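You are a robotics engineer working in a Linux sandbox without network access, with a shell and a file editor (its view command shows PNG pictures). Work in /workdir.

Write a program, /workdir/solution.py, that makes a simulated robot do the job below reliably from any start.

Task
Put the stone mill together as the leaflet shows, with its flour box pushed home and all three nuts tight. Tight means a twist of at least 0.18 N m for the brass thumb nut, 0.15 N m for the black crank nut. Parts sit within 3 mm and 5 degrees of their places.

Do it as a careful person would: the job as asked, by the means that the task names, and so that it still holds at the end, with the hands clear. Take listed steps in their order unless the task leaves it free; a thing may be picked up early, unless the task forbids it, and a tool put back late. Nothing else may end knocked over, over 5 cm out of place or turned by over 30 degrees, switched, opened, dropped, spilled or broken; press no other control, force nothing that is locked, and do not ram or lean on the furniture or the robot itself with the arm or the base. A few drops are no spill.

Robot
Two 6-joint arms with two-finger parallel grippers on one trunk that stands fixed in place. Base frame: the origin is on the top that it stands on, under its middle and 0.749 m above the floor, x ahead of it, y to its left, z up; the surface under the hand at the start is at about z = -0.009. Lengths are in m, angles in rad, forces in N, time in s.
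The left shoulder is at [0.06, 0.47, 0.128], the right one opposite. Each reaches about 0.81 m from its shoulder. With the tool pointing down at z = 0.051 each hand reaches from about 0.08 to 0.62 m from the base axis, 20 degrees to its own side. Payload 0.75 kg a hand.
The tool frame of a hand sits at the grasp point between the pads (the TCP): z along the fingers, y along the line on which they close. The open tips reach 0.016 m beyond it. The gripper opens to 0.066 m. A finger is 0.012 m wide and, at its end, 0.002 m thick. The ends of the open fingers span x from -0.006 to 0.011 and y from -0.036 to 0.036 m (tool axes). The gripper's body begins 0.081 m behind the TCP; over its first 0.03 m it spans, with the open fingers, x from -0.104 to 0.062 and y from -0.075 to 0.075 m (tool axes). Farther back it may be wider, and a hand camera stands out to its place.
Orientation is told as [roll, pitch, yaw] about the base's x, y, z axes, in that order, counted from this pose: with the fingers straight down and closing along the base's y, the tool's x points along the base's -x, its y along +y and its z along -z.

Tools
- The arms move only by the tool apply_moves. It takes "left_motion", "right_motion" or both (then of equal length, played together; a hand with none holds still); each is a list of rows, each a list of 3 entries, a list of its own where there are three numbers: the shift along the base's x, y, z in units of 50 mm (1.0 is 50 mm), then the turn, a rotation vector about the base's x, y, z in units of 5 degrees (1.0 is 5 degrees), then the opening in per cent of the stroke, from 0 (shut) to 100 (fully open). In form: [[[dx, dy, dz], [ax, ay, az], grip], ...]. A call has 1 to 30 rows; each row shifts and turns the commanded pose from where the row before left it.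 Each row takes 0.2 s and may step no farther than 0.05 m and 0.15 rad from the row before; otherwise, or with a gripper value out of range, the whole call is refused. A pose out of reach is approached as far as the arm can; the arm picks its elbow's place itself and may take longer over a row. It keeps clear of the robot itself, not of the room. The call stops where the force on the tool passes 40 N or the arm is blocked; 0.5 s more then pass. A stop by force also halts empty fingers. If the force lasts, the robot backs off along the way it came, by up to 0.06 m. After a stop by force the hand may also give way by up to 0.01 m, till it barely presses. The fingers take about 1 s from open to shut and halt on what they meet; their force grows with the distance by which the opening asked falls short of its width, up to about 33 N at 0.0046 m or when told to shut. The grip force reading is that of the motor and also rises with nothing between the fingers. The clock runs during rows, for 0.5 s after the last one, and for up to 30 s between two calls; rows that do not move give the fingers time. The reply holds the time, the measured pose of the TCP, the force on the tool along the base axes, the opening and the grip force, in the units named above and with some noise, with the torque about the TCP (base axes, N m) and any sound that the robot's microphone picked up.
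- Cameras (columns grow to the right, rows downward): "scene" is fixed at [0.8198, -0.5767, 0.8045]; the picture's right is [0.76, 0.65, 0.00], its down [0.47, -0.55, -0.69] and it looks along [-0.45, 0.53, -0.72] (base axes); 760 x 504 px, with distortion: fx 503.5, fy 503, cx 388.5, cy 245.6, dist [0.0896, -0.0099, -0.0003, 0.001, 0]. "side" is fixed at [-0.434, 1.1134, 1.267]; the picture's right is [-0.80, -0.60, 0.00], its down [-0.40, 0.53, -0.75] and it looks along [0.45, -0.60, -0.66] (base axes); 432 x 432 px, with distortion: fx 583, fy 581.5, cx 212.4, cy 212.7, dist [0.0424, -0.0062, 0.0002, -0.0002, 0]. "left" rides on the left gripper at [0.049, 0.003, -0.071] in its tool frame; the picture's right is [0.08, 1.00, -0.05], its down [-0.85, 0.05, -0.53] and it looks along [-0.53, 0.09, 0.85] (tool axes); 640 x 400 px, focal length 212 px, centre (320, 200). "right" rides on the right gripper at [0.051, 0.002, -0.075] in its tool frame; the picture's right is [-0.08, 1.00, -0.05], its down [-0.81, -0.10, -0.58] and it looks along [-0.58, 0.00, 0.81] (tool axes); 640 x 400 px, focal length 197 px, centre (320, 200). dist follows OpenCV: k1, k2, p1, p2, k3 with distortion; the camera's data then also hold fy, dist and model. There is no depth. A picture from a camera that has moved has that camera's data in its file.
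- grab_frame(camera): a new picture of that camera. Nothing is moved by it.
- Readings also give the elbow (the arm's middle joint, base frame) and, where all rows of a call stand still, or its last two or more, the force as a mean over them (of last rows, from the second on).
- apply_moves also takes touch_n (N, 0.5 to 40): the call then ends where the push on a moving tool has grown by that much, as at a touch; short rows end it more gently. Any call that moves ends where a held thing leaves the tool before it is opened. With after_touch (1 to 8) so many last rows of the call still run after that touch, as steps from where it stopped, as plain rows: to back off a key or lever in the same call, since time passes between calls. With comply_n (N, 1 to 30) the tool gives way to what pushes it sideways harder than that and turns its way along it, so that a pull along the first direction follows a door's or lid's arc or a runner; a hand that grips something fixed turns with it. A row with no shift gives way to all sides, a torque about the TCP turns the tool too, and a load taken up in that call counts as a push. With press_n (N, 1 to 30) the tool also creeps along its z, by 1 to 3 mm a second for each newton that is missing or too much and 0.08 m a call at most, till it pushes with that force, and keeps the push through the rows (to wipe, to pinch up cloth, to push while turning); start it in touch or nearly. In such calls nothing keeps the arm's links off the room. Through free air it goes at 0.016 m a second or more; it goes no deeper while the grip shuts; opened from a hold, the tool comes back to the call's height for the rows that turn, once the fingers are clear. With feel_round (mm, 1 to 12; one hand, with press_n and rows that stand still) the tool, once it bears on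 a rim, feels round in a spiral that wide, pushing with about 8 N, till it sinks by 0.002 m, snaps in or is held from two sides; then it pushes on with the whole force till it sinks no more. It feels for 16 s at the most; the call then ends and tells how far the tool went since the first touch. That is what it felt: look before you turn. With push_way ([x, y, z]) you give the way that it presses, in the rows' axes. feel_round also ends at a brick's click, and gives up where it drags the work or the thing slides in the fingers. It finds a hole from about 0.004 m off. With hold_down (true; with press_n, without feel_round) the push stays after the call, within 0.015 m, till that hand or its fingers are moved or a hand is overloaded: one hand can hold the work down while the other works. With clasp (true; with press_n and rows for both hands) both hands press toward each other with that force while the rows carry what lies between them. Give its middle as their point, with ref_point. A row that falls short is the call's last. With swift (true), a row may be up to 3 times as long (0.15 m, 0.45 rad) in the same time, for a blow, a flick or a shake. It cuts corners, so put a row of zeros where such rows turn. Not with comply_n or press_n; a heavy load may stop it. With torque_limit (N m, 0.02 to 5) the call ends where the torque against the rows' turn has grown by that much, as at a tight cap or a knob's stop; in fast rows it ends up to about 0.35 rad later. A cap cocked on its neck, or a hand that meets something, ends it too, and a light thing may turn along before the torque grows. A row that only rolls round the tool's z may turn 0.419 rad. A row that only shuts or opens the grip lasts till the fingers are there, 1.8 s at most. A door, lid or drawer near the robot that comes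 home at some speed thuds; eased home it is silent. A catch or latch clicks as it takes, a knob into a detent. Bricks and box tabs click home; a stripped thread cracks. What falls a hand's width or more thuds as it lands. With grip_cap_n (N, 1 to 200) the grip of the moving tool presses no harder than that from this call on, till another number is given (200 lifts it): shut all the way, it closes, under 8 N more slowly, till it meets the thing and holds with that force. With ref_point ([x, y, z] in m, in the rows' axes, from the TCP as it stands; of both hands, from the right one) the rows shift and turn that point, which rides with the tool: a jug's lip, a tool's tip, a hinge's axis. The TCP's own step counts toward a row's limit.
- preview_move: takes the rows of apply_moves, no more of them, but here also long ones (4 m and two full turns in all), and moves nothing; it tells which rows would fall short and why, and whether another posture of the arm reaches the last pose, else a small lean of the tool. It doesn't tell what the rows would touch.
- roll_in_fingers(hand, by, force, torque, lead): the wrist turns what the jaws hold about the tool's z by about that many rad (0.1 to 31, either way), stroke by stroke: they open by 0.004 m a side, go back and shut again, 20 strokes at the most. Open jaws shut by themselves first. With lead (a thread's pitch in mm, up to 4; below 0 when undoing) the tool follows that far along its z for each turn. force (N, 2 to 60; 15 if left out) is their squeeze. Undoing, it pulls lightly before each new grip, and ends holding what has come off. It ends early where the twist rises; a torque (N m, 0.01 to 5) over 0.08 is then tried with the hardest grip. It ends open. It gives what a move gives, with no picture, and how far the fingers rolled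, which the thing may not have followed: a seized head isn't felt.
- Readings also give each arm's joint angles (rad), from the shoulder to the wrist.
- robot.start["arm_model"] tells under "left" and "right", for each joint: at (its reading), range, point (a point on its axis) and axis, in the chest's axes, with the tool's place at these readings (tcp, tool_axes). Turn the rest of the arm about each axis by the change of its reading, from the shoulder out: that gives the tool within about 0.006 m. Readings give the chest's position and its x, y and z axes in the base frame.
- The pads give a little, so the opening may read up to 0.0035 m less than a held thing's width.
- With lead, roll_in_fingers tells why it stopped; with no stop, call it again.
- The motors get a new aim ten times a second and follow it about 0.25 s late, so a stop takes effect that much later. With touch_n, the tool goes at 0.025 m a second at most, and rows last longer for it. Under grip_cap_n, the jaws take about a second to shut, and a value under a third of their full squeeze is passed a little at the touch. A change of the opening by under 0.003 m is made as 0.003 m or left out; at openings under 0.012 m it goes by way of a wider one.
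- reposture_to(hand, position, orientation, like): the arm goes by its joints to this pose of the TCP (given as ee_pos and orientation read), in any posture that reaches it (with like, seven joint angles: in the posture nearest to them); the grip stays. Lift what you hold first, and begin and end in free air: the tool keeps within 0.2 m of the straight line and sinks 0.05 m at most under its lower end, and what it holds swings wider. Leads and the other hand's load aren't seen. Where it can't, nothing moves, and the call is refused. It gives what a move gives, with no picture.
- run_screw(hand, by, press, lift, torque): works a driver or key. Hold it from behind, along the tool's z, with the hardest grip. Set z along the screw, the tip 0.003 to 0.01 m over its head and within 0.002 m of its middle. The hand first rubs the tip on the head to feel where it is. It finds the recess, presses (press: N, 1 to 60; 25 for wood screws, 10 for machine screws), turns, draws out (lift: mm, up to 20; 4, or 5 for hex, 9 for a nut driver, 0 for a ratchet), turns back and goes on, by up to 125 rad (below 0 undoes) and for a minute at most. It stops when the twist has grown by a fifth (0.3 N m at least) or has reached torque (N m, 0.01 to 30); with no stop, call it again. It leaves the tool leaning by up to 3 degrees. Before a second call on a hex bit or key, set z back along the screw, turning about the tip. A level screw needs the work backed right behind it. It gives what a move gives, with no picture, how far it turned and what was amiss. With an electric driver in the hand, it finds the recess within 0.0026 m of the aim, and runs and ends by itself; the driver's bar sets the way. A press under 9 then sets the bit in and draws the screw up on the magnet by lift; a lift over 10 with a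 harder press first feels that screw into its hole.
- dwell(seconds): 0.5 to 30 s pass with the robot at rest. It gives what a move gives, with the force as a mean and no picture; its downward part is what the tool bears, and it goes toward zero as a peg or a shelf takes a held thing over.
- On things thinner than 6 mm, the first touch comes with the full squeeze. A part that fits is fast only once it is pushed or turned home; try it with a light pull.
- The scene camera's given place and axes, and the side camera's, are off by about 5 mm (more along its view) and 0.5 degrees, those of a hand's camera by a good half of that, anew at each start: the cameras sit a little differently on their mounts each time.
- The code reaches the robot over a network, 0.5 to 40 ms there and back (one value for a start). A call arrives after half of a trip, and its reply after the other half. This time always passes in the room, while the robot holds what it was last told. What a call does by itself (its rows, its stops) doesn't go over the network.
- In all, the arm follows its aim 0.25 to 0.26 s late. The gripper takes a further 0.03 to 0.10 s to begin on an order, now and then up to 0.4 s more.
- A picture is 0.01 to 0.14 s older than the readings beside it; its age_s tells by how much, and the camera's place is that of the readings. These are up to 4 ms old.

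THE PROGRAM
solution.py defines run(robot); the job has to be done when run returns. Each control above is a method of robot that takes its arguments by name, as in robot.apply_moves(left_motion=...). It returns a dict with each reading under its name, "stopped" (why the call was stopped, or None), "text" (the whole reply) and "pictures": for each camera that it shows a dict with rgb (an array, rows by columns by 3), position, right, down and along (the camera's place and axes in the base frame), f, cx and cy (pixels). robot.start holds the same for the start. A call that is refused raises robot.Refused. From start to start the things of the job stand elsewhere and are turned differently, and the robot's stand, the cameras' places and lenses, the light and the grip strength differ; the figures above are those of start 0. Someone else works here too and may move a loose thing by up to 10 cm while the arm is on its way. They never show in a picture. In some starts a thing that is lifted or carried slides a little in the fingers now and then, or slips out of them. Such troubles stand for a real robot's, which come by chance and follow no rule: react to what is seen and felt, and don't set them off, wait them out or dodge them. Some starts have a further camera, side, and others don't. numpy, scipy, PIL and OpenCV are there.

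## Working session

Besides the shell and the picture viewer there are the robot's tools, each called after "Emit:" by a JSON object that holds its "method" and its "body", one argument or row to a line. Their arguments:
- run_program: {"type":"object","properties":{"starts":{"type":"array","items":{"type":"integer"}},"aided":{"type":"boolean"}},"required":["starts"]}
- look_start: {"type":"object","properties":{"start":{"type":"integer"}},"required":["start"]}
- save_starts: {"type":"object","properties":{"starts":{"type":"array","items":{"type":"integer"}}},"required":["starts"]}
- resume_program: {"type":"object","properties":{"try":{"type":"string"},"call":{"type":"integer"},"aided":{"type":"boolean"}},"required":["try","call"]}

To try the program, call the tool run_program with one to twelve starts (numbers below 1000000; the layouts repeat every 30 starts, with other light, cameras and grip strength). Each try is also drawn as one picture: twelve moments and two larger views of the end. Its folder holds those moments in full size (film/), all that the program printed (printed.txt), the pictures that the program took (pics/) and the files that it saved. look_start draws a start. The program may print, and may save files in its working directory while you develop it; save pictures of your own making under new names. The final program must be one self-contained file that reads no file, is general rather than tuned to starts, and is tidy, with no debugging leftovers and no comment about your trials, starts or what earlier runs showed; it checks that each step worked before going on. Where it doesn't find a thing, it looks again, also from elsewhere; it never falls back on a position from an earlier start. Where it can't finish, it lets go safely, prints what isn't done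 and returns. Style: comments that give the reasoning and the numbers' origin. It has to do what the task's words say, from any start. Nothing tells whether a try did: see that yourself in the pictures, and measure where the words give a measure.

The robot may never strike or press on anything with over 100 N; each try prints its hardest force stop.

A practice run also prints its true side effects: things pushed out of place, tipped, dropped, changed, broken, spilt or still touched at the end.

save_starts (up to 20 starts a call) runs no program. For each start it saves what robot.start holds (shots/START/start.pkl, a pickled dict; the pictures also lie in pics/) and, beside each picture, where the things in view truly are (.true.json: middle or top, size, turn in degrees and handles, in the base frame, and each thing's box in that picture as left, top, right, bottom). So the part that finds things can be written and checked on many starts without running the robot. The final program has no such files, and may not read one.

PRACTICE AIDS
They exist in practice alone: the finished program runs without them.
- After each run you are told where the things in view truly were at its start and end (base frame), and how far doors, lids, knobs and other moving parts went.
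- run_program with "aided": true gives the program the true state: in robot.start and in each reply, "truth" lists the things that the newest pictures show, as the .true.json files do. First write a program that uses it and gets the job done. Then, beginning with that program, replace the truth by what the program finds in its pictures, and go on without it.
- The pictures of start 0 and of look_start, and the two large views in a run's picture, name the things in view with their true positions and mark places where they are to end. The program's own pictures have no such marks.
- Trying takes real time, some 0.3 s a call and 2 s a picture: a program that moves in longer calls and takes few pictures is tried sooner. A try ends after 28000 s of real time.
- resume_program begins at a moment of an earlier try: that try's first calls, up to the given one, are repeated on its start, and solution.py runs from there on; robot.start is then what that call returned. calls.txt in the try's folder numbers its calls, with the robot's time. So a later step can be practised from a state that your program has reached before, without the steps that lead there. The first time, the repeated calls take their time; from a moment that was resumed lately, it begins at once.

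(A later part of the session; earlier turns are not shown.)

```bash
cd /workdir; cat src/e_bench.py src/f_mill.py
```

```text
# ======================================================================================
# What stands on the table, and ways for the arms between it
# ======================================================================================

TRAVEL_ROOM = 0.03  # on the way the tool sags by up to 0.02 m and cuts corners
TALLEST = 0.155    # of the loose things: the spindle in its block
PARKED = np.array([0, -0.55, 1.7, 0, 1.7, 0])


@functools.cache
def sparse_points(shape):
    """Points on the shape's edges, about 6 mm apart."""
    return shape.points[np.unique(np.round(shape.points / 6), axis=0, return_index=True)[1]]


def gap_to(bodies, part):
    points = part.to_world(sparse_points(part.shape))
    return min(body.distance(points).min() for body in bodies)


class Bench:
    def __init__(self, robot):
        self.robot = robot
        self.arms = [Arm(robot, "left"), Arm(robot, "right")]
        self.table = 0.0   # the table's height and the parts' scale, till they are measured
        self.scale = 1.0
        self.mill = []     # the base, then the parts fitted so far
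        self.loose = []    # what else is on the table
        self.doubtful = []  # loose parts that may lie another way up than they seemed to
        self.shunned = []  # arms with joint angles that have given trouble in this step
        self.unseen = 0.0  # how tall the things may be that haven't been found yet
        self.fixtures = [Body("mast", MAST, np.eye(4))]
        self.fixtures += [Body(arm.side, ARM_FOOT, shift(*arm.shoulder[:2])) for arm in self.arms]
        self.chance = np.random.default_rng(0)

    def other(self, arm):
        return self.arms[arm is self.arms[0]]

    def nearest(self, point):
        return min(self.arms, key=lambda arm: norm(arm.shoulder - point))

    def things(self):
        return self.fixtures + self.mill + self.loose

    def others(self, part):
        return [body for body in self.things() if body is not part]

    def named(self, name):
        return next(body for body in self.mill + self.loose if body.name == name)

    def room(self, arm, joints, opening=None, held=None, ignore=(), floor=0.0, other=None):
        """For each row of joint angles, the gap (up to 0.05 m) between everything else and the
        arm with the held part. The table counts as lower by floor; other stands for the other
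        arm's bodies where it will be elsewhere by then."""
        joints = np.atleast_2d(joints)
        centres, radii = arm.balls(joints, opening)
        gripper = len(radii) - 18
        # The robot keeps its gripper some centimetres off its own upper arm.
        own = norm(centres[:, :gripper:3, None] - centres[:, None, gripper:gripper + 9:2])
        own = (own - radii[:gripper:3, None]).min((1, 2)) - 0.075
        if held is not None:
            points = apply(arm.forward(joints), held.to_world(sparse_points(held.shape)))
            centres = np.concatenate([centres, points], 1)
            radii = np.r_[radii, np.zeros(points.shape[1])]
        gaps = np.minimum(centres[..., 2] - radii - self.table - self.unseen + floor, 0.05)
        gaps[:, gripper:gripper + 9] = 0.05  # the upper arm never points down
        for body in [*self.things(), *(self.other(arm).bodies() if other is None else other)]:
            if body not in ignore:
                near = norm(centres - body.middle) - radii < body.radius + gaps.min(1)[:, None]
                if body.name == arm.side:
                    near[:, gripper:gripper + 9] = False
                if near.any():
                    reach = np.broadcast_to(radii, near.shape)[near]
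                    gaps[near] = np.minimum(gaps[near], body.distance(centres[near]) - reach)
        return np.minimum(gaps.min(1), own)

    def way_out(self, arm, joints):
        """Joint angles, 0.01 m apart, on the roomiest straight way out into free air."""
        pose, ways = arm.forward(joints), []
        inward = unit((arm.shoulder - pose[:3, 3]) * [1, 1, 0])
        for way in unit(np.array([UP, -pose[:3, 2], UP + inward, 0.2 * UP + inward])):
            path = arm.solve(shift(*np.outer(way, np.arange(0, 0.2, 0.01))) @ pose)
            room = np.where(slack(path) > -0.1, self.room(arm, path, held=arm.held), 0)
            last = np.argmax(room.clip(None, TRAVEL_ROOM))
            if room[0] >= TRAVEL_ROOM:
                return path[:1]
            crowding = np.exp(-room[:last + 1] / 0.004).sum() + 100 * (TRAVEL_ROOM - room[last]).clip(0)
            ways.append((crowding, path[:last + 1]))
        return min(ways, key=lambda way: way[0])[1]

    def stations_near(self, arm, end, count):
        """Joint angles to pass: over an end, toward the shoulder, folded up, and some at random."""
        pose = arm.forward(end)
        inward = unit((arm.shoulder - pose[:3, 3]) * [1, 1, 0])
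        rise, back = combinations([0.03, 0.07, 0.13, 0.2, 0.28, 0.36], [0, 0.08, 0.2])
        steps = [*(rise[:, None] * UP + back[:, None] * inward), -0.06 * pose[:3, 2],
                 *self.chance.normal([0, 0, 0.1], 0.08, (count, 3))]
        folded = np.r_[end[0], PARKED[1:5], end[5]]
        folding = np.linspace(end, folded, count) + self.chance.normal(0, 0.15, (count, 6))
        stations = np.vstack([arm.solve(shift(*np.transpose(steps)) @ pose), folded, folding,
                              end - np.outer([0.1, 0.25, 0.5], np.eye(6)[1])])
        return stations[(slack(stations) > 0) & (self.room(arm, stations, held=arm.held) > 0.012)]

    def route(self, arm, ends, wanted, count):
        """Joint angles to pass on the shortest way with the wanted room; None if none is found."""
        def length(a, b):
            return np.abs((a - b) * [0.5, 0.5, 0.4, 0.25, 0.25, 0.12]).sum(-1)

        @functools.cache
        def clear(i, j):
            way = np.linspace(stations[i], stations[j], 2 + int(length(*stations[[i, j]]) / 0.025))
            # Where an end is cramped, the way has to gain room as it leaves that end.
            needed = np.min(end_room - 0.002 + 100 * wanted ** 2 * length(way[:, None], ends), 1)
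            return np.all(self.room(arm, way, held=arm.held) > np.minimum(needed, wanted))

        end_room = self.room(arm, ends, held=arm.held)
        stations = np.vstack([ends, *(self.stations_near(arm, end, count) for end in ends)])
        legs = length(stations[:, None], stations) + 0.15  # each stop takes time
        for _ in range(25 * count):
            before, way = dijkstra(legs, indices=1, return_predecessors=True)[1], [0]
            while before[way[-1]] >= 0:
                way.append(before[way[-1]])
            blocked = [(i, j) for i, j in zip(way, way[1:]) if not clear(i, j)]
            if not blocked:
                return stations[way] if len(way) > 1 else None
            for i, j in blocked:
                legs[i, j] = legs[j, i] = np.inf

    def travel(self, arm, goal, opening=None):
        """Go to joint angles, gathering speed gently after each station and losing it before.
        The fingers go to a new opening only in free air."""
        leaving = self.way_out(arm, arm.joints)
        if opening is not None and abs(min(opening, STROKE) - arm.opening) > 0.002:
            arm.follow(leaving[1:])
            arm.set_opening(opening)
            leaving = self.way_out(arm, arm.joints)
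        arriving = self.way_out(arm, goal)[::-1]
        for wanted, count, speed in ((TRAVEL_ROOM, 10, 1.0), (0.016, 30, 0.4)):
            stations = self.route(arm, np.array([leaving[-1], arriving[0]]), wanted, count)
            if stations is not None:
                break
        else:
            self.shunned.append((arm, goal))
            raise Trouble(f"there is no clear way for the {arm.side} arm")
        path = [*leaving[1:]]
        for start, end in zip(stations, stations[1:]):
            poses = arm.forward(np.linspace(start, end, 9))
            steps = np.array([step_between(a, b) for a, b in zip(poses, poses[1:])])
            count = 8 / speed * max(norm(steps[:, :3]).max() / 0.04, norm(steps[:, 3:]).max() / 0.13,
                            np.abs(end - start).max() / 1.6)
            if count > 0.02:
                pace = np.r_[0.25, 0.6, np.ones(max(int(count - 0.7), 0)), 0.6, 0.25]
                path += [start + (end - start) * share for share in np.cumsum(pace) / pace.sum()]
        arrived = arm.follow(path)
        arm.restate_aim()
        if not arrived or len(arriving) > 1 and not arm.follow(arriving):
            self.shunned.append((arm, goal))
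            raise Trouble(f"the {arm.side} arm was stopped on its way")

    def park(self, arm):
        """Fold the arm up over its own side of the table."""
        if np.abs(arm.joints - PARKED).max() > 0.25:
            self.travel(arm, PARKED, None if arm.held else STROKE)

    def lookouts(self, arm, point, distances, dips, rolls=(0,), slant=20):
        """Joint angles from which the hand's camera sees a point, with the distance, the
        sight's dip and bearing, and the roll about it. The sight passes the fingertips at a
        slant of 27 degrees to the fingers; at a smaller one they don't hide the point."""
        distance, dip, bearing, roll = combinations(distances, np.radians(dips),
                                                    np.arange(24) * 15 * DEG, np.radians(rolls))
        poses = (shift(*point) @ turn(2, bearing) @ turn(1, np.pi / 2 + dip) @ turn(2, roll)
                 @ shift(z=-distance) @ turn(1, slant * DEG) @ shift(*-arm.mount[:3, 3]))
        joints = arm.solve(poses)
        usable = slack(joints) > 0.08
        return [values[usable] for values in (joints, distance, dip, bearing, roll)]

    def go_to_best(self, arm, joints, costs, room=0.025):
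        """Take the open hand to the cheapest joint angles with room and a way; give their index."""
        order, tries = np.argsort(costs), 0
        for first in range(0, len(order), 40):
            batch = order[first:first + 40]
            for index in batch[self.room(arm, joints[batch], STROKE) > room]:
                try:
                    self.travel(arm, joints[index], STROKE)
                    return index
                except Trouble:
                    tries += 1
                    if tries == 4:
                        raise
        raise Trouble(f"the {arm.side} arm has no room there")

    def look(self, arm):
        """A picture from the hand's camera, placed by the calibrated arm."""
        picture = self.robot.grab_frame(camera=arm.side)["pictures"][arm.side]
        return View(picture, arm.pose @ arm.mount, arm.bodies()[:1] + self.other(arm).bodies())


# ======================================================================================
# Finding the mill's base, and calibrating both arms on it
# ======================================================================================

def table_grid(cell, height):
    """Points that cover everything within reach of the arms."""
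    x, y = np.meshgrid(np.arange(-0.4, 0.85, cell), np.arange(-0.9, 0.9, cell), indexing="ij")
    return np.stack([x, y, np.full_like(x, height)], -1)


def peaks(scores, apart, least):
    """Indices of local maxima, highest first."""
    found = np.argwhere((scores == ndimage.maximum_filter(scores, apart)) & (scores > least))
    return sorted(map(tuple, found), key=lambda index: -scores[index])


class Sighting:
    """A picture of the base with the arm's readings, and where the base seems to be in it."""

    def __init__(self, arm, view):
        self.arm, self.told, self.told_pose, self.view = arm, arm.told, arm.told_pose, view

    def measure(self, base, reach=0):
        tool = self.arm.corrected(self.told, self.told_pose, self.arm.errors)
        self.view.blockers[0].pose, self.view.pose = tool, tool @ self.arm.mount
        guess = sight_search(self.view, base, reach) if reach else base.pose
        fit = fit_pose([self.view], [base.at(guess)], [0.02] * 3 + [0.1] * 3,
                       spreads=(5, 3, 2, 1.3, 0.8))
        self.base, self.scale = fit.pose, base.scale
        self.good = fit.support > 0.46 and fit.count > 150
        # No set of offsets explains the arm to better than 0.3 mm and 2 mrad.
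        spread = (np.linalg.inv(fit.information + np.eye(6))
                  + np.diag([0.0003] * 3 + [0.002] * 3) ** 2)
        self.weights = self.good * np.linalg.cholesky(np.linalg.inv(spread)).T


class MillFinder(Bench):
    def fixed_views(self):
        blockers = [body for arm in self.arms for body in arm.bodies()] + self.fixtures
        return [View(self.robot.grab_frame(camera=name)["pictures"][name], blockers=blockers)
                for name in ("scene", "side") if name in self.robot.start["pictures"]]

    def find_base(self, views):
        """Try the base's edges on each large patch that is warmer in colour than the table."""
        grid = table_grid(0.005, 0.055)
        fits = []
        for view in views:
            colour = view.sample(view.project(grid))
            shown = view.shows(grid.reshape(-1, 3)).reshape(grid.shape[:2])
            warmth = (colour[..., 0] - colour[..., 2]) / (colour.sum(2) + 30)
            ahead = shown & (norm(grid[..., :2] - [0.3, 0]) < 0.35)
            if not ahead.any():
                continue
            warm = np.float32(shown & (warmth > np.median(warmth[ahead]) + 0.03))
            patches = cv2.GaussianBlur(warm, (0, 0), 7) - cv2.GaussianBlur(warm, (0, 0), 25)
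            for index in peaks(patches, 15, 0.12)[:6]:
                base = Body("base", BASE, shift(*grid[index][:2], self.table))
                poses = base.pose @ turn(2, np.arange(0, 360, 8) * DEG)
                for _, pose in search([view], base, poses, 0.05, 0.005)[:3]:
                    fits += [(fit_pose([view], [Body("base", BASE, pose, scale)],
                                       [0.02, 0.02, 0.001, 0, 0, 0.2]), scale)
                             for scale in (0.94, 0.99, 1.04)]
        fits = [(fit, scale) for fit, scale in fits if fit.count > 120 and fit.support > 0.38]
        fits.sort(key=lambda found: -found[0].support)
        return [Body("base", BASE, fit.pose, scale) for k, (fit, scale) in enumerate(fits)
                if all(norm(fit.pose[:3, 3] - other.pose[:3, 3]) > 0.05 for other, _ in fits[:k])]

    def calibrate(self, base):
        """Look at the base in many postures. That gives the joints' offsets, the cameras'
        seats, and the base's pose and size. Gives the pictures; None if it isn't the base."""
        self.mill, self.scale = [base], base.scale
        sightings, seats = [], {arm: arm.mount for arm in self.arms}
        for arm in sorted(self.arms, key=lambda arm: norm(arm.shoulder - base.middle)):
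            joints, distance = self.lookouts(arm, base.middle, (0.21, 0.26, 0.32),
                                             range(30, 90, 10), range(-180, 180, 30), 22)[:2]
            novelty, mounts = np.minimum(1, 2 - np.abs(joints[:, 5])), []
            for count in range(10):
                self.go_to_best(arm, joints, 5 * distance - novelty)
                novelty = np.minimum(novelty if count else 9,
                                     norm((joints - arm.joints) * [1, 1, 1, 1, 1, 0.4]))
                sightings.append(Sighting(arm, self.look(arm)))
                sightings[-1].measure(base, 50 if count < 3 else 20)
                mounts.append(arm.find_mount(sightings[-1].view.picture))
                seats[arm] = max(mounts, key=lambda found: found[0])[1]
                self.adjust(sightings, seats)
                if sum(not sighting.good for sighting in sightings[-count - 1:]) > 4:
                    self.park(arm)
                    return None
            self.park(arm)
        views = [sighting.view for sighting in sightings]
        for last in (False, True):
            for sighting in sightings:
                sighting.measure(base)
            self.adjust(sightings, seats)
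            placed = [view for view in views if self.anchor(view) is not None]
            if not last:
                self.find_front(placed)
        return placed

    def adjust(self, sightings, seats):
        """Least squares over all sightings so far; seats are the cameras' by the fingertips."""
        base = self.mill[0]
        start, scale = base.pose, base.scale
        # Expected sizes: of the base's error so far; then of Arm.errors and the seat's error.
        of_arm = [0.05] * 6 + [0.005] * 2 + [0.008, 0.003, 0.0015, 0.007, 0.007]
        sizes = np.r_[[0.015] * 3, 0.05, 0.04, (of_arm + [0.001] * 3 + [0.007] * 3) * 2]

        def unpack(shares):
            values = shares * sizes
            arms = {arm: (part[:13], nudged(seats[arm], part[13:]))
                    for arm, part in zip(self.arms, np.split(values[5:], 2))}
            return nudged(start, np.r_[values[:3], 0, 0, values[3]]), scale + values[4], arms

        def misses(shares):
            pose, size, arms = unpack(shares)
            rows = [shares]
            for sighting in sightings:
                errors, mount = arms[sighting.arm]
                tool = sighting.arm.corrected(sighting.told, sighting.told_pose, errors)
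                seen = inverse(tool @ mount) @ pose
                seen[:3, 3] *= sighting.scale / size
                miss = sighting.weights @ step_between(sighting.view.pose @ seen, sighting.base)
                rows.append(miss / (1 + miss @ miss / 20) ** 0.35)  # a false fit counts little
            return np.concatenate(rows)

        result = least_squares(misses, np.zeros(len(sizes)), ftol=1e-4, max_nfev=40)
        base.pose, base.scale, arms = unpack(result.x)
        self.scale, self.table = base.scale, base.pose[2, 3]
        for arm in self.arms:
            arm.errors, arm.mount = arms[arm]

    def anchor(self, view, others=()):
        """Correct a picture's camera by the mill in it; gives that correction, or None."""
        firm = [body for body in self.mill if body.name not in TURNING]
        fit = fit_pose([view], firm, [0.003] * 3 + [0.008] * 3, spreads=(4, 2.5, 1.5, 0.8),
                       others=[*others, *(body for body in self.things() if body not in firm)])
        if fit.support < 0.3 or fit.count < 60:
            return None
        correction = self.mill[0].pose @ inverse(fit.pose)
        view.pose = correction @ view.pose
        return correction

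    def find_front(self, views):
        """But for the opening for the flour box, the base looks much the same from both sides."""
        base, evidence = self.mill[0], 0.0
        for view, side in itertools.product(views, (-1, 1)):
            points = base.to_world(np.transpose(combinations([side * FRONT], [-41, 41],
                                                             range(12, 46, 3))))
            points = points[view.shows(points, [base])]
            if len(points):
                weight = match_edges(view, points, np.tile(UP, (len(points), 1)), 1.0)[1]
                evidence += side * np.sum(weight - 0.25)
        if evidence < 0:
            base.pose = base.pose @ shift(2 * BASE.middle[0] * self.scale * MM) @ turn(2, np.pi)
```

```bash
cd /workdir; cat src/g_survey.py src/h_plans.py
```

```text
# ======================================================================================
# Finding the leaflet's stand and the loose parts
# ======================================================================================

CELL = 0.003
LAYERS = (0.005, 0.014, 0.026, 0.04, 0.056)  # heights that tell the parts' outlines apart


def spun(body, yaws):
    """Its poses when turned about the vertical through its middle."""
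    return shift(*body.middle) @ turn(2, yaws) @ shift(*-body.middle) @ body.pose


def overlap(a, b):
    """Whether two bodies share more room than errors of measurement would explain."""
    apart = norm((a.middle - b.middle)[:2])
    return apart < 0.015 or apart < a.radius + b.radius and any(
        np.mean(one.distance(other.to_world(sparse_points(other.shape))) < 0.001) > 0.25
        for one, other in ((a, b), (b, a)))


def paper_map(view):
    """Where a picture shows white with fine print on it."""
    white = view.smooth.min(2)
    paper = cv2.morphologyEx(white, cv2.MORPH_CLOSE, np.ones((25, 25)))
    ink = cv2.morphologyEx(white, cv2.MORPH_BLACKHAT, np.ones((7, 7))) > 30
    return np.float32(ramp(paper / np.percentile(white, 99), 0.75, 0.92) * ramp(blur(ink, 7), 0.02, 0.15))


def likely_places(layers, part):
    """Cells, best first, where the layers are full within a part and empty round it."""
    steps = np.arange(-(reach := int((part.radius + 0.014) / CELL)), reach + 1) * CELL
    z, x, y = np.meshgrid(LAYERS, steps, steps, indexing="ij")
    scores, grid = [], table_grid(CELL, 0)
    for yaw in np.arange(0, np.pi, 15 * DEG):
        gap = part.at(turn(2, yaw) @ part.pose).distance(np.stack([x, y, z], -1))
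        inside, around = gap < 0.002, (gap > 0.006) & (gap < 0.014)
        kernels = np.float32(inside / inside.sum() - around / around.sum())
        scores.append(sum(cv2.filter2D(layer, -1, kernel) for layer, kernel in zip(layers, kernels)))
    return peaks(np.max(scores, 0) * (norm(grid) < 0.8), 13, 0.05)


class Surveyor(MillFinder):
    def fit_leaflet(self, views, poses, spreads):
        """The leaflet, if its sheet's edges suit the pictures near one of the poses."""
        def best(guesses):
            fits = [(fit_pose(views, [Body("sheet", SHEET, pose, scale)],
                              [0.02, 0.02, 0.001, 0, 0, 0.1], self.mill, spreads), scale)
                    for pose, scale in guesses]
            return max(fits, key=lambda found: found[0].support, default=(Fit(np.eye(4)), 1))

        fit, _ = best((pose, 1) for pose in poses)
        fit, scale = best((fit.pose, scale) for scale in np.arange(0.92, 1.1, 0.025))
        return [Body("leaflet", LEAFLET, fit.pose, scale)] * bool(len(poses) and fit.support > 0.55)

    def leaflet_places(self, views):
        """Poses at which the pictures agree on a printed sheet of its size and lean."""
        grid, maps = table_grid(0.015, self.table), [paper_map(view) for view in views]
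        rows, layers = apply(SHEET_FRAME, np.outer([30, 90, 150, 210, 270, 350], [0, 1, 0])) * MM, []
        for row in rows:
            points = (grid + row * UP).reshape(-1, 3)
            shown = np.array([view.shows(points) for view in views])
            paper = [view.sample(view.project(points), image) for view, image in zip(views, maps)]
            layers.append(((shown * paper).sum(0) / (shown.sum(0) + 1)).reshape(grid.shape[:2]))
        everywhere, poses, scores = shift(*grid.reshape(-1, 3).T), [], []
        for trials in (everywhere @ turn(2, yaw * DEG) for yaw in range(0, 360, 6)):
            facing = np.sum(trials[:, :2, 1] * (trials[:, :2, 3] - [0.3, 0]), 1) > 0
            trials, score = trials[facing], 0
            for (row, layer), x in itertools.product(zip(rows, layers), np.linspace(-0.27, 0.27, 7)):
                cells = (apply(trials, row + [x, 0, 0]) - grid[0, 0])[:, :2] / 0.015
                weight = 1 / 25 if abs(x) < 0.21 and row[2] < 0.265 else -0.5 / 17
                score += weight * ndimage.map_coordinates(layer, cells.T, order=1)
            poses.append(trials[score > 0.15])
            scores.append(score[score > 0.15])
        poses, scores = np.concatenate(poses), np.concatenate(scores)
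        ends, places = apply(poses, [[-0.2, 0, 0], [0.2, 0, 0]]), []
        while scores.any() and len(places) < 10:
            places.append(poses[scores.argmax()])
            scores[norm(ends - ends[scores.argmax()]).max(1) < 0.08] = 0
        return places

    def read_table(self, view):
        """For each pixel: how much it looks like each material (warm, black, green, speckled),
        and whether it shows the table's plane rather than something known."""
        u, v = np.meshgrid(*(np.arange(1.5, size, 4) for size in view.size))
        rays = view.rays(np.c_[u.ravel(), v.ravel()])
        points = view.eye + rays * (view.eye[2] - self.table) / np.maximum(-rays[:, 2:], 0.15)
        shown = (view.shows(points, self.things()) & (rays[:, 2] < -0.15)).reshape(u.shape)
        near = shown & (norm(points - [0.25, 0, 0]) < 0.5).reshape(u.shape)
        # Logarithms of brightness, of red over blue, and of green over both.
        tints = np.log(view.smooth + 20) @ np.float32([[1 / 3, 1, -0.5], [1 / 3, 0, 1], [1 / 3, -1, -0.5]])
        coarse = tints[2::4, 2::4]
        usual = table = np.median(coarse[near] if near.sum() > 100 else coarse.reshape(-1, 3), 0)
        for spread in (24, 12, 8):  # the bare table's own look follows the light and soft shadows
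            bare = shown * np.exp(-np.sum(((coarse - table) / [0.3, 0.08, 0.05]) ** 2, 2))
            table = usual + (blur(bare[..., None] * (coarse - usual), spread)
                             / (blur(bare, spread)[..., None] + 0.002))
        bright, warm, green = np.moveaxis(tints - cv2.resize(table, view.size), -1, 0)
        grain = np.sqrt(blur((bright - blur(bright, 2)) ** 2, 1.5))
        shown = cv2.resize(cv2.erode(np.float32(shown), None), view.size)
        materials = [ramp(warm, 0.12, 0.28), ramp(-bright, 0.35, 0.7) * ramp(np.hypot(warm, green), 0.2, 0.1),
                     ramp(green - warm / 2, 0.06, 0.16),
                     ramp(grain, 0.03, 0.07) * ramp(blur(bright, 2), -0.8, -0.5) * ramp(warm, 0.45, 0.3)]
        return np.float32(np.dstack([*materials, np.ones_like(shown)]) * shown[..., None])

    def carve(self, views):
        """For each material and layer, a map of where all pictures show that material."""
        grid = table_grid(CELL, self.table)
        sums = np.zeros((len(LAYERS), *grid.shape[:2], 5), np.float32)
        for view in views:
            materials = self.read_table(view)
            weight = np.float32(np.minimum(0.3 / norm(grid - view.eye), 1) ** 2)[..., None]
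            for layer, height in zip(sums, LAYERS):
                layer += weight * view.sample(view.project(grid + height * UP), materials)
        return np.moveaxis(sums[..., :4] / (sums[..., 4:] + 0.15), -1, 0) ** 2

    def match(self, part, views, reach):
        """Put the part where its edges suit the five nearest pictures; give how well."""
        probes = part.to_world(part.shape.corners[::5])
        views = sorted(views, key=lambda view: -self.sharpness(view, probes).sum()
                       + norm(view.eye - part.middle))[:5]
        looks = 1 if lean(part.pose) > 0.5 else 24 if part.name in STONES else LOOKS[part.name]
        for yaws in (range(0, 360 // looks, 15), [-8, -4, 0, 4, 8] if looks < 24 else [0]):
            score, part.pose = search(views, part, spun(part, np.radians(yaws)), reach, 0.003,
                                      self.things())[0]
        return 0 if any(overlap(part, other) for other in self.loose) else score

    def identify(self, names, views, toppled=False):
        """Those of the named parts that the pictures show, each at a place of its own."""
        layers, found = self.carve(views), []
        for name in dict.fromkeys(names):
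            models = ways_to_lie(name, self.scale) if toppled else [laid_down(name, self.scale)]
            material, tries = layers[MATERIALS.get(name, 0)], 8 if LOOKS[name] > 2 else 4
            for model, index in ((model, index) for model in models
                                 for index in likely_places(material, model)[:tries]):
                part = model.at(shift(*table_grid(CELL, self.table)[index]) @ model.pose)
                score = self.match(part, views, 0.015)
                # The two stones differ by 3 mm in height, and the runner is the warmer in colour.
                warmth = blur(np.sqrt(layers[0, 1]), 6)[index] - 0.2
                found.append((score + {"bed": -0.3, "runner": 0.3}.get(name, 0) * min(warmth, 0.2), part))
        places, scores, parts = [], np.zeros((len(names), len(found))), {}
        for score, part in sorted(found, key=lambda item: -item[0]):
            place = next((k for k, other in enumerate(places) if overlap(part, other)), len(places))
            places += [part] * (place == len(places))
            if score > 0.64 and parts.setdefault((part.name, place), part) is part:
                scores[np.equal(names, part.name), place] = score
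        chosen = [parts[names[row], place] for row, place
                  in zip(*linear_sum_assignment(scores, maximize=True)) if scores[row, place]]
        return [part for part in chosen
                if not any(overlap(part, other) for other in chosen if other.radius > part.radius)]

    def find(self, names, views=(), near=None):
        """Find the named parts, first near a place if one is given, with more and more pictures.
        The last round begins afresh, in case something was moved meanwhile."""
        points, views = table_grid(0.03, self.table + 0.01).reshape(-1, 3), list(views)
        points = points[(norm(points) < 0.73) & (points[:, 0] > -0.13)
                        & (np.min([body.distance(points) for body in self.things()], 0) > 0)]
        rounds = [(points, views, 2, 0.012), (points, views, 2.5, 0.004), (points, [], 4, 0.004)]
        if near is not None:
            rounds.insert(0, (points[np.argsort(norm(points - near))[:80]], views, 2.5, 0.06))
        self.unseen = TALLEST if "block" in names else 0.055
        for wanted, views, times, least in rounds:
            toppled = near is not None or not views
            self.survey(wanted, views, times, least)
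            parts = self.identify(names, views, toppled)
            if len(parts) == len(names):
                self.loose, self.unseen = self.loose + parts, 0.0
                self.doubtful += [part for part in parts if toppled and part.name in TOPPLED]
                return parts
        seen = [part.name for part in parts]
        missing = sorted({name for name in names if names.count(name) > seen.count(name)})
        raise Stuck("this is nowhere to be seen: " + ", ".join(missing))

    def sharpness(self, view, points):
        """How well a picture shows points: fully from 0.3 m, where a nut is 17 px wide."""
        return view.shows(points, self.things()) * np.minimum(0.3 / norm(points - view.eye), 1) ** 3

    def survey(self, points, views, times, least):
        """Add pictures till the points have each been seen well so many times, or till no
        picture is left that would add the least share of that."""
        need = np.full(len(points), float(times)) - sum(self.sharpness(view, points) for view in views)
        for arm in sorted(self.arms, key=lambda arm: norm(points.mean(0) - arm.shoulder)):
            swing, reach, height, tilt, yaw = combinations(
                np.arange(-1.2, 2.1, 0.3) * arm.mirror, (0.18, 0.3, 0.42, 0.54), (0.2, 0.26),
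                (-0.2, 0.3), (-1.3, 0, 1.3))
            joints = arm.solve(shift(*arm.shoulder[:2], self.table) @ turn(2, swing)
                               @ shift(reach, 0, height) @ turn(1, np.pi - tilt) @ turn(2, yaw))
            joints = joints[slack(joints) > 0.05]
            joints = joints[self.room(arm, joints) > TRAVEL_ROOM]
            trial, gains = View(self.robot.start["pictures"][arm.side]), []
            for tool in arm.forward(joints):
                trial.pose, trial.blockers = tool @ arm.mount, [arm.bodies()[0].at(tool)]
                gains.append(self.sharpness(trial, points))
            own = norm(points - arm.shoulder) < norm(points - self.other(arm).shoulder) + 0.15
            while gains and (gain := (own * np.minimum(need, gains).clip(0)).mean(1) / 2).max() > least:
                self.go_to_best(arm, joints, 0.1 * norm(joints - arm.joints) - gain / gain.max())
                views.append(self.look(arm))
                need -= self.sharpness(views[-1], points) + 0.02
            self.park(arm)


# ======================================================================================
# Choosing the arm, the hold and, where one move won't do, a place to set a part down
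# ======================================================================================

TAKE_SPARE, DROP_SPARE = 0.016, 0.010  # the fingers' opening beyond a part's width
HOVER = 0.03                           # how far over its first gate a carried part arrives


@functools.cache
def hold_poses(shape, scale, hold, steepest):
    about, slant, flip, tilt = np.radians(combinations(hold.turns, hold.slants, [0, 180],
                                                       range(-steepest, steepest + 1, 10)))
    poses = (shift(hold.axis * scale * MM) @ turn(2, about) @ shift(*np.multiply(hold.point, scale * MM))
             @ turn(0, slant) @ turn(2, flip) @ turn(1, np.pi + tilt) @ shift(*-PAD))
    # Leaning fingers must not cut into a curved wall by more than the pads give.
    fingers = fingertip_shape(hold.width * scale).points[::6] * MM
    return [pose for pose in poses if shape.distance(apply(pose, fingers) / (scale * MM)).min() > -1.7]


def upside_down(part):
    return lean(part.pose) > 135 * DEG


def grasps(part, holds=None):
    """All tool poses (in the part's frame) that hold it, with each one's width and cost."""
    steepest = 160 if upside_down(part) else 70
    found = [(pose, hold.width * part.scale * MM, hold.cost) for hold in holds or HOLDS[part.name]
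             for pose in hold_poses(part.shape, part.scale, hold, steepest)]
    return map(np.array, zip(*found))


def alike(name, pose):
    """All poses in which a part looks as it does in this one."""
    return pose @ turn(2, np.arange(LOOKS[name]) * 2 * np.pi / LOOKS[name])


class Plan:
    def __init__(self, cost=np.inf, arm=None, grasp=None, width=None, goal=None):
        self.cost, self.arm, self.grasp, self.width, self.goal = cost, arm, grasp, width, goal


class Planner(Surveyor):
    def in_mill(self, place, yaw=0.0):
        return self.mill[0].pose @ shift(*np.multiply(place, self.scale * MM)) @ turn(2, yaw)

    def strain(self, arm, tools, way):
        """What it costs to work at tool poses and along a way from them: infinite out of reach;
        high for a leaning tool, a joint near its limit, a long reach (a soft, sticky arm),
        or a reach past the mast between the arms."""
        joints = arm.solve(tools)
        least = np.minimum(slack(joints), slack(arm.solve(shift(*way) @ tools)))
        cost = (np.pi - lean(tools)) ** 2 + 2 * loads(joints)[0] + 2 * np.exp(-np.abs(least) / 0.12)
        past_mast = ramp(tools[..., 1, 3] * arm.mirror, -0.1, 0.1) * (joints[..., 0] * arm.mirror > 1.35)
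        cost += 8 * past_mast
        for bad in (bad for side, bad in self.shunned if side is arm):
            cost += 2 * np.exp(-norm((joints - bad) * [2, 2, 2, 2, 2, 1]) ** 2)
        return np.where(least > 0.03, cost, np.inf)

    def effort(self, arm, tools, openings, way, ignore, other=()):
        """The strain, and more where the open gripper has little room beside other things."""
        cost = self.strain(arm, tools, way)
        openings = np.broadcast_to(np.minimum(openings, STROKE), cost.shape)
        for opening, gone in itertools.product(np.unique(openings), np.arange(0.003, norm(way), 0.03)):
            chosen = np.isfinite(cost) & (openings == opening)
            if chosen.any():
                poses, back = np.unique(tools[chosen].round(5), axis=0, return_inverse=True)
                room = self.room(arm, arm.solve(shift(*gone * unit(way)) @ poses), opening,
                                 ignore=ignore, floor=0.003, other=other)[back.ravel()]
                spread = 0.005 if gone < 0.01 else 0.008
                cost[chosen] += np.where(room > 0.002, 2 * np.exp(-np.abs(room) / spread), np.inf)
        return cost

    def lift_way(self, part):
        """The spindle has to come out of its block first."""
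        return UP * (0.06 if part.name == "spindle" else 0.045)

    def plan(self, part, goals, way, now=None, holds=None):
        """The cheapest way to bring a part (from the pose now) to one of the goals in one move."""
        holds, widths, extra = grasps(part, holds)
        now, best = part.pose if now is None else now, Plan()
        for arm in self.arms:
            take = self.effort(arm, now @ holds, widths + TAKE_SPARE, self.lift_way(part), [part])
            able = np.flatnonzero(np.isfinite(take))
            if len(able):
                cost = (extra + take / 2)[able] + self.effort(arm, goals[:, None] @ holds[able],
                                                              widths[able] + DROP_SPARE, way, [part])
                goal, k = np.unravel_index(cost.argmin(), cost.shape)
                if cost.min() < best.cost:
                    best = Plan(cost.min(), arm, holds[able[k]], widths[able[k]], goals[goal])
        return best

    def lane(self):
        """The room that the box needs in front of the mill."""
        return Body("lane", LANE, self.mill[0].pose, self.scale)

    def free_places(self, part, on_side=False):
        """Poses for a part on the table between the arms, two fingers' width from all else."""
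        model = laid_down(part.name, part.scale, *TOPPLED.get(part.name, [])[:on_side])
        x, y, z = combinations(np.arange(0.12, 0.55, 0.035), np.arange(-0.42, 0.43, 0.035),
                               [self.table + 0.005])
        room = np.min([body.distance(np.c_[x, y, z]) - 0.02 * (body is self.mill[0])
                       for body in [*self.others(part), self.lane()]], 0)
        free = room > norm(model.to_world(model.shape.corners)[:, :2]).max() + 0.025
        looks = 1 if on_side else LOOKS[part.name]
        yaws = np.radians(range(0, 360 // looks, 15 if looks > 1 else 20))
        places = shift(x[free], y[free], self.table)[:, None] @ turn(2, yaws) @ model.pose
        return places.reshape(-1, 4, 4)

    def plan_by_table(self, part, goals, way):
        """A move to a free place from which the goals are reached; its cost is that of both.
        A part that is upside down comes to lie on its side."""
        holds, widths, extra = grasps(part)
        places, lift = self.free_places(part, bool(upside_down(part))), self.lift_way(part)
        there, onward = [], []
        for arm in self.arms:
            take = self.effort(arm, part.pose @ holds, widths + TAKE_SPARE, lift, [part])
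            put = self.effort(arm, goals[:, None] @ holds, widths + DROP_SPARE, way, [part]).min(0)
            for costs, known in ((there, take / 2), (onward, extra + put)):
                few = np.argsort(known)[:40]
                between = self.strain(arm, places[:, None] @ holds[few], lift)
                costs.append((known[few] + between / 2).min(1))
        rough, best = np.min(there, 0) + np.min(onward, 0), Plan()
        for _ in range(12):
            if not len(rough) or rough.min() >= best.cost - 1:
                break
            place = places[rough.argmin()]
            rough[norm(places[:, :3, 3] - place[:3, 3]) < 0.05] = np.inf
            first = self.plan(part, alike(part.name, place), lift)
            first.cost = first.cost / 2 + self.plan(part, goals, way, place).cost
            best = min(best, first, key=lambda plan: plan.cost)
        return best

    def plan_drag(self, part):
        """Where to hook the shut fingertips 4 mm deep into a flat part's hole, and where to drag
        it: nearer to the shoulder and into the open."""
        best, cramped = Plan(), min(gap_to(self.others(part), part) - 0.002, 0.01)
        about, tilt = np.radians(combinations(range(0, 360, 15), range(-65, 66, 10)))
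        lowest = shift(-PAD[0] + 0.0049 * np.sign(tilt), 0, -0.016)  # the tips' lower corner
        ways = 0.07 * turn(2, np.arange(0, 360, 30) * DEG)[:, :3, 0]
        for way, hole, arm in itertools.product(ways, part.shape.holes, self.arms):
            gaps = [gap_to(self.others(part), part.at(shift(*share * way) @ part.pose))
                    for share in (0.3, 0.6, 1)]
            cost = 30 * way @ unit(part.middle - arm.shoulder) - 40 * min(gaps[-1], 0.04)
            if part.shape.high[2] < 20 and min(gaps) > cramped:
                point = np.r_[hole.middle[:2], part.shape.high[2] - 4] * part.scale * MM
                hooks = shift(*point) @ turn(2, about) @ turn(1, np.pi + tilt) @ lowest
                costs = cost + self.effort(arm, part.pose @ hooks, 0, way, [part])
                if costs.min() < best.cost:
                    best = Plan(costs.min(), arm, hooks[costs.argmin()], 0, shift(*way) @ part.pose)
        return best
```

```bash
cd /workdir; cat src/i_hands.py src/j_fit.py src/k_box.py
```

```text
# ======================================================================================
# Taking, carrying and setting down
# ======================================================================================

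class Hands(Planner):
    def turned_to_holes(self, stone, views, others):
        """A stone is speckled all over, but its two small holes are evenly dark."""
        angles = np.arange(0, 360, 3) * DEG
        radius = abs(stone.shape.holes[1].middle[1])
        spots = np.c_[outline(disc(1.8, 0, radius), 8), np.full(8, stone.shape.high[2] - 0.5)]
        points = stone.to_world(apply(turn(2, angles), spots)).reshape(-1, 3)
        darkness = 0
        for view in views:
            bright = view.sample(view.project(points)).mean(1).reshape(-1, 8)
            bright = bright.mean(1) + bright.std(1)
            shown = view.shows(points, others).reshape(-1, 8).all(1)
            darkness += (shown * (1 - bright / np.median(bright))).reshape(2, -1).sum(0)
        return stone.at(stone.pose @ turn(2, angles[np.argmax(darkness)]))

    def spot(self, part, views, reach):
        """Measure the pose of a part from close by; None if it isn't there."""
        others, guesses = self.others(part), [part.pose]
        yaws = (np.arange(0, 90, 15) * DEG if part.name == "spindle" and lean(part.pose) < 0.5
                else np.linspace(-8, 8, 5) * reach)
        guesses += [pose for _, pose in search(views, part, spun(part, yaws), reach, others=others)[:4]]
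        if part.name in STONES:  # their speckles mislead that search
            guesses += [*shift(*combinations(*[np.linspace(-0.5, 0.5, 5) * reach] * 2)) @ part.pose]
        tilt = 0.03 if part.name == "spindle" or part.pose[2, 3] > self.table + 0.03 else 0.003
        leeway = [0.005, 0.005, 0.002, tilt, tilt, 0.1]
        fits = [fit_pose(views, [part.at(guess)], leeway, others) for guess in guesses]
        fit = max(fits, key=lambda fit: fit.support + 0.02 * (fit is fits[0]))
        if part.name in STONES and reach > 0.005:
            fit = fit_pose(views, [self.turned_to_holes(part.at(fit.pose), views, others)], leeway,
                           others, (2, 1.3, 0.8))
        if fit.support > (0.33 if reach > 0.005 else 0.25):
            part.pose = fit.pose
            return fit

    def look_at(self, arm, point, count=2):
        """Close pictures of a point, from well apart."""
        joints, distance, dip, bearing, _ = self.lookouts(arm, point, (0.13, 0.15, 0.18, 0.23),
                                                          (20, 35, 50, 70), range(-90, 91, 30), 10)
        views, costs = [], 15 * distance + np.abs(dip - 35 * DEG)
        for _ in range(count):
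            chosen = self.go_to_best(arm, joints, costs + 0.3 * norm(joints - arm.joints))
            costs = costs + 2 * np.cos(bearing - bearing[chosen]) ** 2
            views.append(self.look(arm))
        return views

    def tell_way_up(self, part):
        """Look closely at a part that may have toppled. Each edge that a guess foretells speaks
        for it if it is seen, and against it if not."""
        def evidence(pose):
            fits = []
            for view in views:
                part.pose = pose
                fits.append(self.spot(part, [view], 0.004) or Fit(pose))
            return sum(fit.count * (fit.support - 0.33) for fit in fits)

        arm, guesses = self.nearest(part.middle), []
        self.park(self.other(arm))
        views = self.look_at(arm, part.middle, 3)
        for model in ways_to_lie(part.name, part.scale):
            yaws = np.radians(range(0, 360, 10) if abs(model.pose[2, 2]) < 0.5 or LOOKS[part.name] == 1 else [0])
            poses = shift(*part.middle[:2], self.table) @ turn(2, yaws) @ model.pose
            guesses += [pose for _, pose in search(views, part, poses, 0.015, 0.002, self.others(part))[:6]]
        part.pose = max(guesses, key=evidence)

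    def reach_for(self, part, plan, opening):
        """Come down on a part, looking twice on the way."""
        arm, expected = plan.arm, part.pose
        self.park(self.other(arm))
        arm.local = np.eye(4)
        self.travel(arm, arm.solve(shift(*self.lift_way(part)) @ part.pose @ plan.grasp), opening)
        for reach, height in ((0.015, 0.022), (0.003, 0.016)):
            if not self.spot(part, [self.look(arm)], reach):
                raise Moved(part)
            if LOOKS[part.name] == 24:
                part.pose = part.pose @ turn(2, heading(inverse(part.pose) @ expected))
            if norm(step_between(expected, part.pose) / ([0.015] * 3 + [0.15] * 3)) > 1:
                raise Trouble(f"the {part.name} lies otherwise than planned")
            arm.settle(shift(z=height) @ part.pose @ plan.grasp, 0.002 if reach > 0.005 else 0.0012)
        arm.settle(shift(z=0.003) @ part.pose @ plan.grasp, 0.002, 0.03)
        arm.settle(part.pose @ plan.grasp, 0.0012, 0.02)

    def drag(self, part, plan):
        arm = plan.arm
        self.reach_for(part, plan, 0)
        way = plan.goal[:3, 3] - part.pose[:3, 3]
        arm.move(shift(*way[:2], -0.002) @ part.pose @ plan.grasp, 0.03, touching=True)
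        arm.move(shift(z=0.04) @ arm.pose, 0.05)
        part.pose = plan.goal
        raise Moved(part, "had to be dragged into reach")

    def grip(self, part, plan):
        arm = plan.arm
        self.reach_for(part, plan, plan.width + TAKE_SPARE)
        arm.set_opening(0)
        if abs(arm.opening + 0.0015 - plan.width) > 0.003 + 0.03 * plan.width or arm.opening < 0.0015:
            arm.set_opening(plan.width + TAKE_SPARE)
            raise Moved(part)
        # The pads have pushed the part into their middle and square to themselves.
        slip = step_between(np.eye(4), inverse(arm.pose) @ part.pose @ plan.grasp)
        self.loose.remove(part)
        arm.held = part.at(nudged(np.eye(4), slip * [1, 0, 1, 0, 1, 0]) @ inverse(plan.grasp))

    def take(self, part, plan):
        arm = plan.arm
        self.grip(part, plan)
        arm.move(shift(*self.lift_way(part)) @ arm.pose, 0.06)
        self.check_hold(arm, self.look(arm))

    def check_hold(self, arm, view):
        """Measure how the part lies between the pads: it can slide and turn in their plane."""
        held, to_tool = arm.held, arm.mount @ inverse(view.pose)
        own = View(view.picture, arm.mount, [view.blockers[0].at(np.eye(4))]
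                   + [body.at(to_tool @ body.pose) for body in self.mill])
        x, z, tilt = combinations(np.arange(-5, 6), np.arange(-8, 9), np.arange(-12, 13, 1.5))
        slips = shift(x * MM + PAD[0], 0, z * MM + PAD[2]) @ turn(1, tilt * DEG) @ shift(*-PAD)
        scores = own.move_scores(*own.edges(held, gap=3), slips) - 0.005 * norm(np.c_[x, z, tilt])
        firm, slid = (fit_pose([own], [held.at(pose)], [0.002, 0.0005, 0.001, 0.02, 0.05, 0.02],
                               pivot=PAD) for pose in (held.pose, slips[scores.argmax()] @ held.pose))
        fit = slid if slid.support > firm.support + 0.03 else firm
        held.pose = fit.pose
        return fit

    def sight(self, arm):
        """One picture shows both the mill and the held part."""
        view = self.look(arm)
        carried = [arm.held.at(arm.pose @ arm.held.pose)] if arm.held else []
        correction = self.anchor(view, carried)
        if correction is not None:
            arm.local = correction @ arm.local
        if arm.held:
            self.check_hold(arm, view)
        return view

    def let_go(self, arm, way=0.04 * UP):
        """Open the fingers a little and draw them up; the part counts as loose again."""
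        part = arm.held.at(arm.pose @ arm.held.pose)
        arm.set_opening(arm.opening + 0.0015 + DROP_SPARE)
        arm.held = None
        self.loose.append(part)
        arm.move(shift(*way) @ arm.pose, 0.06)
        return part

    def set_down(self, arm, goal):
        self.travel(arm, arm.solve(shift(z=0.04) @ goal @ inverse(arm.held.pose)))
        self.check_hold(arm, self.look(arm))
        for height, speed in ((0.007, 0.05), (-0.002, 0.015)):
            arm.move(shift(z=height) @ goal @ inverse(arm.held.pose), speed, touching=height < 0)
        self.let_go(arm).pose = goal


# ======================================================================================
# Fitting the parts that are lowered into place
# ======================================================================================

SAG = 6 * DEG  # of the crank on the spindle's square, till its nut holds it


class Fitter(Hands):
    def top_gate(self, seat):
        """The height of the highest thing that the part has to get over."""
        threaded = any(body.name == "spindle" for body in self.mill) and not any(seat.place[:2])
        return SPINDLE_TIP if threaded else seat.gates[0]

    def over_seat(self, seat, goal, height):
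        """The part's pose with its foot at a height (mm) in the mill. Till the bridge is on the
        studs, the spindle leans in its bush, and what goes over it has to follow."""
        pose = shift(z=(height - seat.place[2]) * self.scale * MM) @ goal
        if seat.gates[0] > STUD_TIP and (seat.name != "bridge" or height > STUD_TIP + 6):
            spindle = self.named("spindle")
            pose[:2, 3] = spindle.to_world([0, 0, min(height, SPINDLE_TIP) - FOOT])[:2]
            if seat.name in ("runner", "crank"):
                pose = pose @ turn(2, wrap(heading(spindle.pose) - heading(pose), np.pi / 2))
        return pose

    def height(self, arm):
        """Of the held part's foot, in the mill's mm."""
        return self.mill[0].to_shape((arm.pose @ arm.held.pose)[:3, 3])[2]

    def ease_down(self, arm, seat, goal):
        """Lower the held part to its rest; False if it sticks for good. The fits have about
        0.5 mm of play, the arm errs by as much and the hold gives way at about 8 N. So the part
        goes down wriggling, in steps that press with 5 N at most where it catches on a gate;
        there it is lifted clear and comes down a little aside."""
        def tool(height):
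            return shift(*aside) @ self.over_seat(seat, goal, height) @ inverse(arm.held.pose)

        aside, catches, end = np.zeros(2), 0, seat.rest
        twist = {"bed": 1, "runner": 2, "crank": 2, "casing": 0.4, "bridge": 0.4}.get(seat.name, 0)
        while catches < 10:
            before = self.height(arm)
            ahead = [before - gate - 3 for gate in [*seat.gates, end] if gate < before + 4]
            free = min(ahead, default=0) > 5
            step = min(*ahead, 12) if free else 4 + 0.3 * catches
            arm.wriggle(tool(max(before - step, end - 3)), arm.held.pose[:3, 3],
                        0.0006 if free else 0.001, twist * (1 + catches / 3) * DEG,
                        6 if free else 12)
            height = self.height(arm)
            if height < end + (2.5 if before - height < 1 else 0.5):
                self.sight(arm)
                if self.height(arm) < end + 3:
                    return True
            elif before - height < 1:
                catches += 1
                aside = 0.0004 * catches ** 0.5 * np.array([np.cos(2.4 * catches), np.sin(2.4 * catches)])
                arm.move(tool(height + 4), 0.02, touching=True)
                self.sight(arm)
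            elif free:
                aside = np.zeros(2)
        return False

    def inspect(self, point, arm=None):
        """Close pictures of a point on the mill, by the hand that is there unless one is named."""
        arm = arm or min(self.arms, key=lambda arm: norm(arm.pose[:3, 3] - point))
        self.park(self.other(arm))
        views = self.look_at(arm, point)
        for view in views:
            self.anchor(view)
        return views

    def measure_spindle(self, views):
        spindle = self.named("spindle")
        others = self.others(spindle)
        fits = [fit_pose(views, [spindle.at(spindle.pose @ turn(2, yaw * DEG))],
                         [0.0002, 0.0002, 0.001, 0.03, 0.03, 0.1], others, (6, 4, 2.5, 1.5, 0.8))
                for yaw in (0, -15, 15, -30, 30, 45)]
        best = max(fits, key=lambda fit: fit.support + 0.02 * (fit is fits[0]))
        spindle.pose = best.pose
        return fits

    def put_on(self, arm, seat, goal):
        def tool(height):
            return self.over_seat(seat, goal, height) @ inverse(arm.held.pose)

        self.travel(arm, arm.solve(shift(z=HOVER) @ tool(self.top_gate(seat))))
        self.sight(arm)
        arm.move(tool(seat.gates[0] + 12), 0.05)
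        self.sight(arm)
        arm.move(tool(seat.gates[0] + 4), 0.03)
        if not self.ease_down(arm, seat, goal) and self.height(arm) > seat.gates[0] - 6:
            self.shunned.append((arm, arm.joints))
            arm.move(tool(self.top_gate(seat) + 20), 0.04)
            raise Trouble(f"the {seat.name} doesn't go on")

    def measure_among(self, part, poses, views):
        """Fit a part that lies near one of the poses, most likely the first; give the support."""
        fits = [fit_pose(views, [part.at(pose)], [0.001, 0.001, 0.003, 0.05, 0.05, 0.05],
                         self.others(part), (4, 2.5, 1.5, 0.8)) for pose in poses]
        fit = max(fits, key=lambda fit: fit.support * fit.count / (fit.count + 10) + 0.05 * (fit is fits[0]))
        part.pose = fit.pose
        return fit.support * (fit.count > 30)

    def rests(self, part, seat):
        """Within the task's 3 mm and 5 degrees; a nut comes straight only as it is turned."""
        x, y, z = self.mill[0].to_shape(part.pose[:3, 3]) - [*seat.place[:2], seat.rest]
        return (np.hypot(x, y) < 3.5 and abs(z) < 2.5 + seat.screwed
                and lean(part.pose) < (10 if seat.name == "crank" or seat.screwed else 4) * DEG)

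    def nearest_goal(self, part, seat):
        goals = alike(seat.name, self.in_mill(seat.place, seat.yaw))
        return goals[np.abs(wrap(heading(goals) - heading(part.pose))).argmin()]

    def by_seat(self, part, seat):
        """Whether a part of the seat's kind is in it or over it."""
        x, y, z = self.mill[0].to_shape(part.pose[:3, 3]) - seat.place
        return part.name == seat.name and np.hypot(x, y) < 25 and z > -10

    def seen_by_seat(self, part, seat):
        """Look closely for a part in its seat or caught above it, and measure it."""
        goal = self.nearest_goal(part, seat)
        home = self.over_seat(seat, goal, seat.rest)
        poses = [home @ turn(1, SAG * (seat.name == "crank")), part.pose]
        poses += [self.over_seat(seat, goal, z) for z in np.arange(seat.rest, seat.gates[0] + 3, 5)]
        poses += [shift(z=0.006) @ home @ turn(0, tilt * DEG) for tilt in (-7, 7)]
        views = self.inspect(self.mill[0].to_world([*seat.place[:2], seat.rest + 20]))
        return self.measure_among(part, poses, views) > 0.33

    def check_seat(self, arm, part, seat):
        """Measure a part that has just been let go: at a glance, else from close by."""
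        home = self.over_seat(seat, self.nearest_goal(part, seat), seat.rest)
        poses = [home @ turn(1, SAG * (seat.name == "crank")), part.pose]
        if not (self.rests(part, seat) and self.measure_among(part, poses, [self.sight(arm)]) > 0.5
                and self.rests(part, seat)):
            part.pose = poses[1]
            if not self.seen_by_seat(part, seat):
                raise Moved(part)

    def see_home(self, part, seat):
        """Take hold again of a part that has stayed up, till it lies in its seat."""
        for _ in range(4):
            goal = self.nearest_goal(part, seat)
            if self.rests(part, seat):
                self.loose.remove(part)
                free = seat.name in ("hopper", *TURNING) or seat.screwed
                self.mill.append(part if free else part.at(goal))
                return
            plan = self.plan(part, goal[None], 0.01 * UP)
            if plan.arm is None:
                break
            arm = plan.arm
            self.grip(part, plan)
            self.sight(arm)
            lifted = self.over_seat(seat, goal, self.height(arm) + 4) @ inverse(arm.held.pose)
            arm.move(lifted, 0.02, touching=True)
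            self.sight(arm)
            self.ease_down(arm, seat, goal)
            part = self.let_go(arm)
            self.check_seat(arm, part, seat)
        raise Trouble(f"the {seat.name} is stuck above its seat")


# ======================================================================================
# The flour box
# ======================================================================================

BOX_OUT = 38  # mm; this far out, the finger behind its front is still clear of the base


class Drawer(Fitter):
    def box_pose(self, out, lift=0.0):
        return self.in_mill((FRONT - out, 0, SEATS[0].rest + lift))

    def box_out(self, pose):
        return FRONT - self.mill[0].to_shape(pose[:3, 3])[0]

    def slide(self, arm, outs, lift):
        """Move the held box in, station by station; False where it falls behind."""
        for out in outs:
            arm.move(self.box_pose(out, lift) @ inverse(arm.held.pose), 0.02, touching=True)
            if self.box_out(arm.pose @ arm.held.pose) > out + 3:
                return False
        return True

    def slide_in(self, arm):
        """The 92 mm long box has 3 mm of play sideways and 3.7 mm in height."""
        def tool(out, lift):
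            return self.box_pose(out, lift) @ inverse(arm.held.pose)

        self.travel(arm, arm.solve(tool(110, 30)))
        for lift in (1.8, 0.5, 3, 1.8):
            self.sight(arm)
            arm.move(tool(106, 6), 0.04)
            self.sight(arm)
            arm.settle(tool(95, lift), 0.0007, 0.02)
            if self.slide(arm, (87, 78, 60, BOX_OUT), 0.7):
                return self.let_go(arm)
        raise Trouble("the box doesn't go in")

    def push_home(self, box):
        """Push it in by its knob, each time aiming farther beyond home, till it is seen there."""
        for beyond in (3, 6, 10, 15):
            plan = self.plan(box, self.box_pose(0)[None], 0.02 * UP, holds=BY_KNOB)
            if plan.arm is None:
                break
            arm = plan.arm
            self.grip(box, plan)
            self.sight(arm)
            self.slide(arm, np.linspace(self.box_out(box.pose), -beyond, 4)[1:], 0)
            box = self.let_go(arm, 0.04 * UP - 0.02 * self.mill[0].pose[:3, 0])
            box.pose = self.box_pose(max(self.box_out(box.pose), 0))
            views = self.inspect(box.to_world([-10, 0, 25]))
            self.measure_among(box, [self.box_pose(out) for out in range(0, BOX_OUT + 9, 3)], views)
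            if self.box_out(box.pose) < 1.5:
                self.loose.remove(box)
                self.mill.append(box)
                return
        raise Stuck("the box doesn't go home")
```

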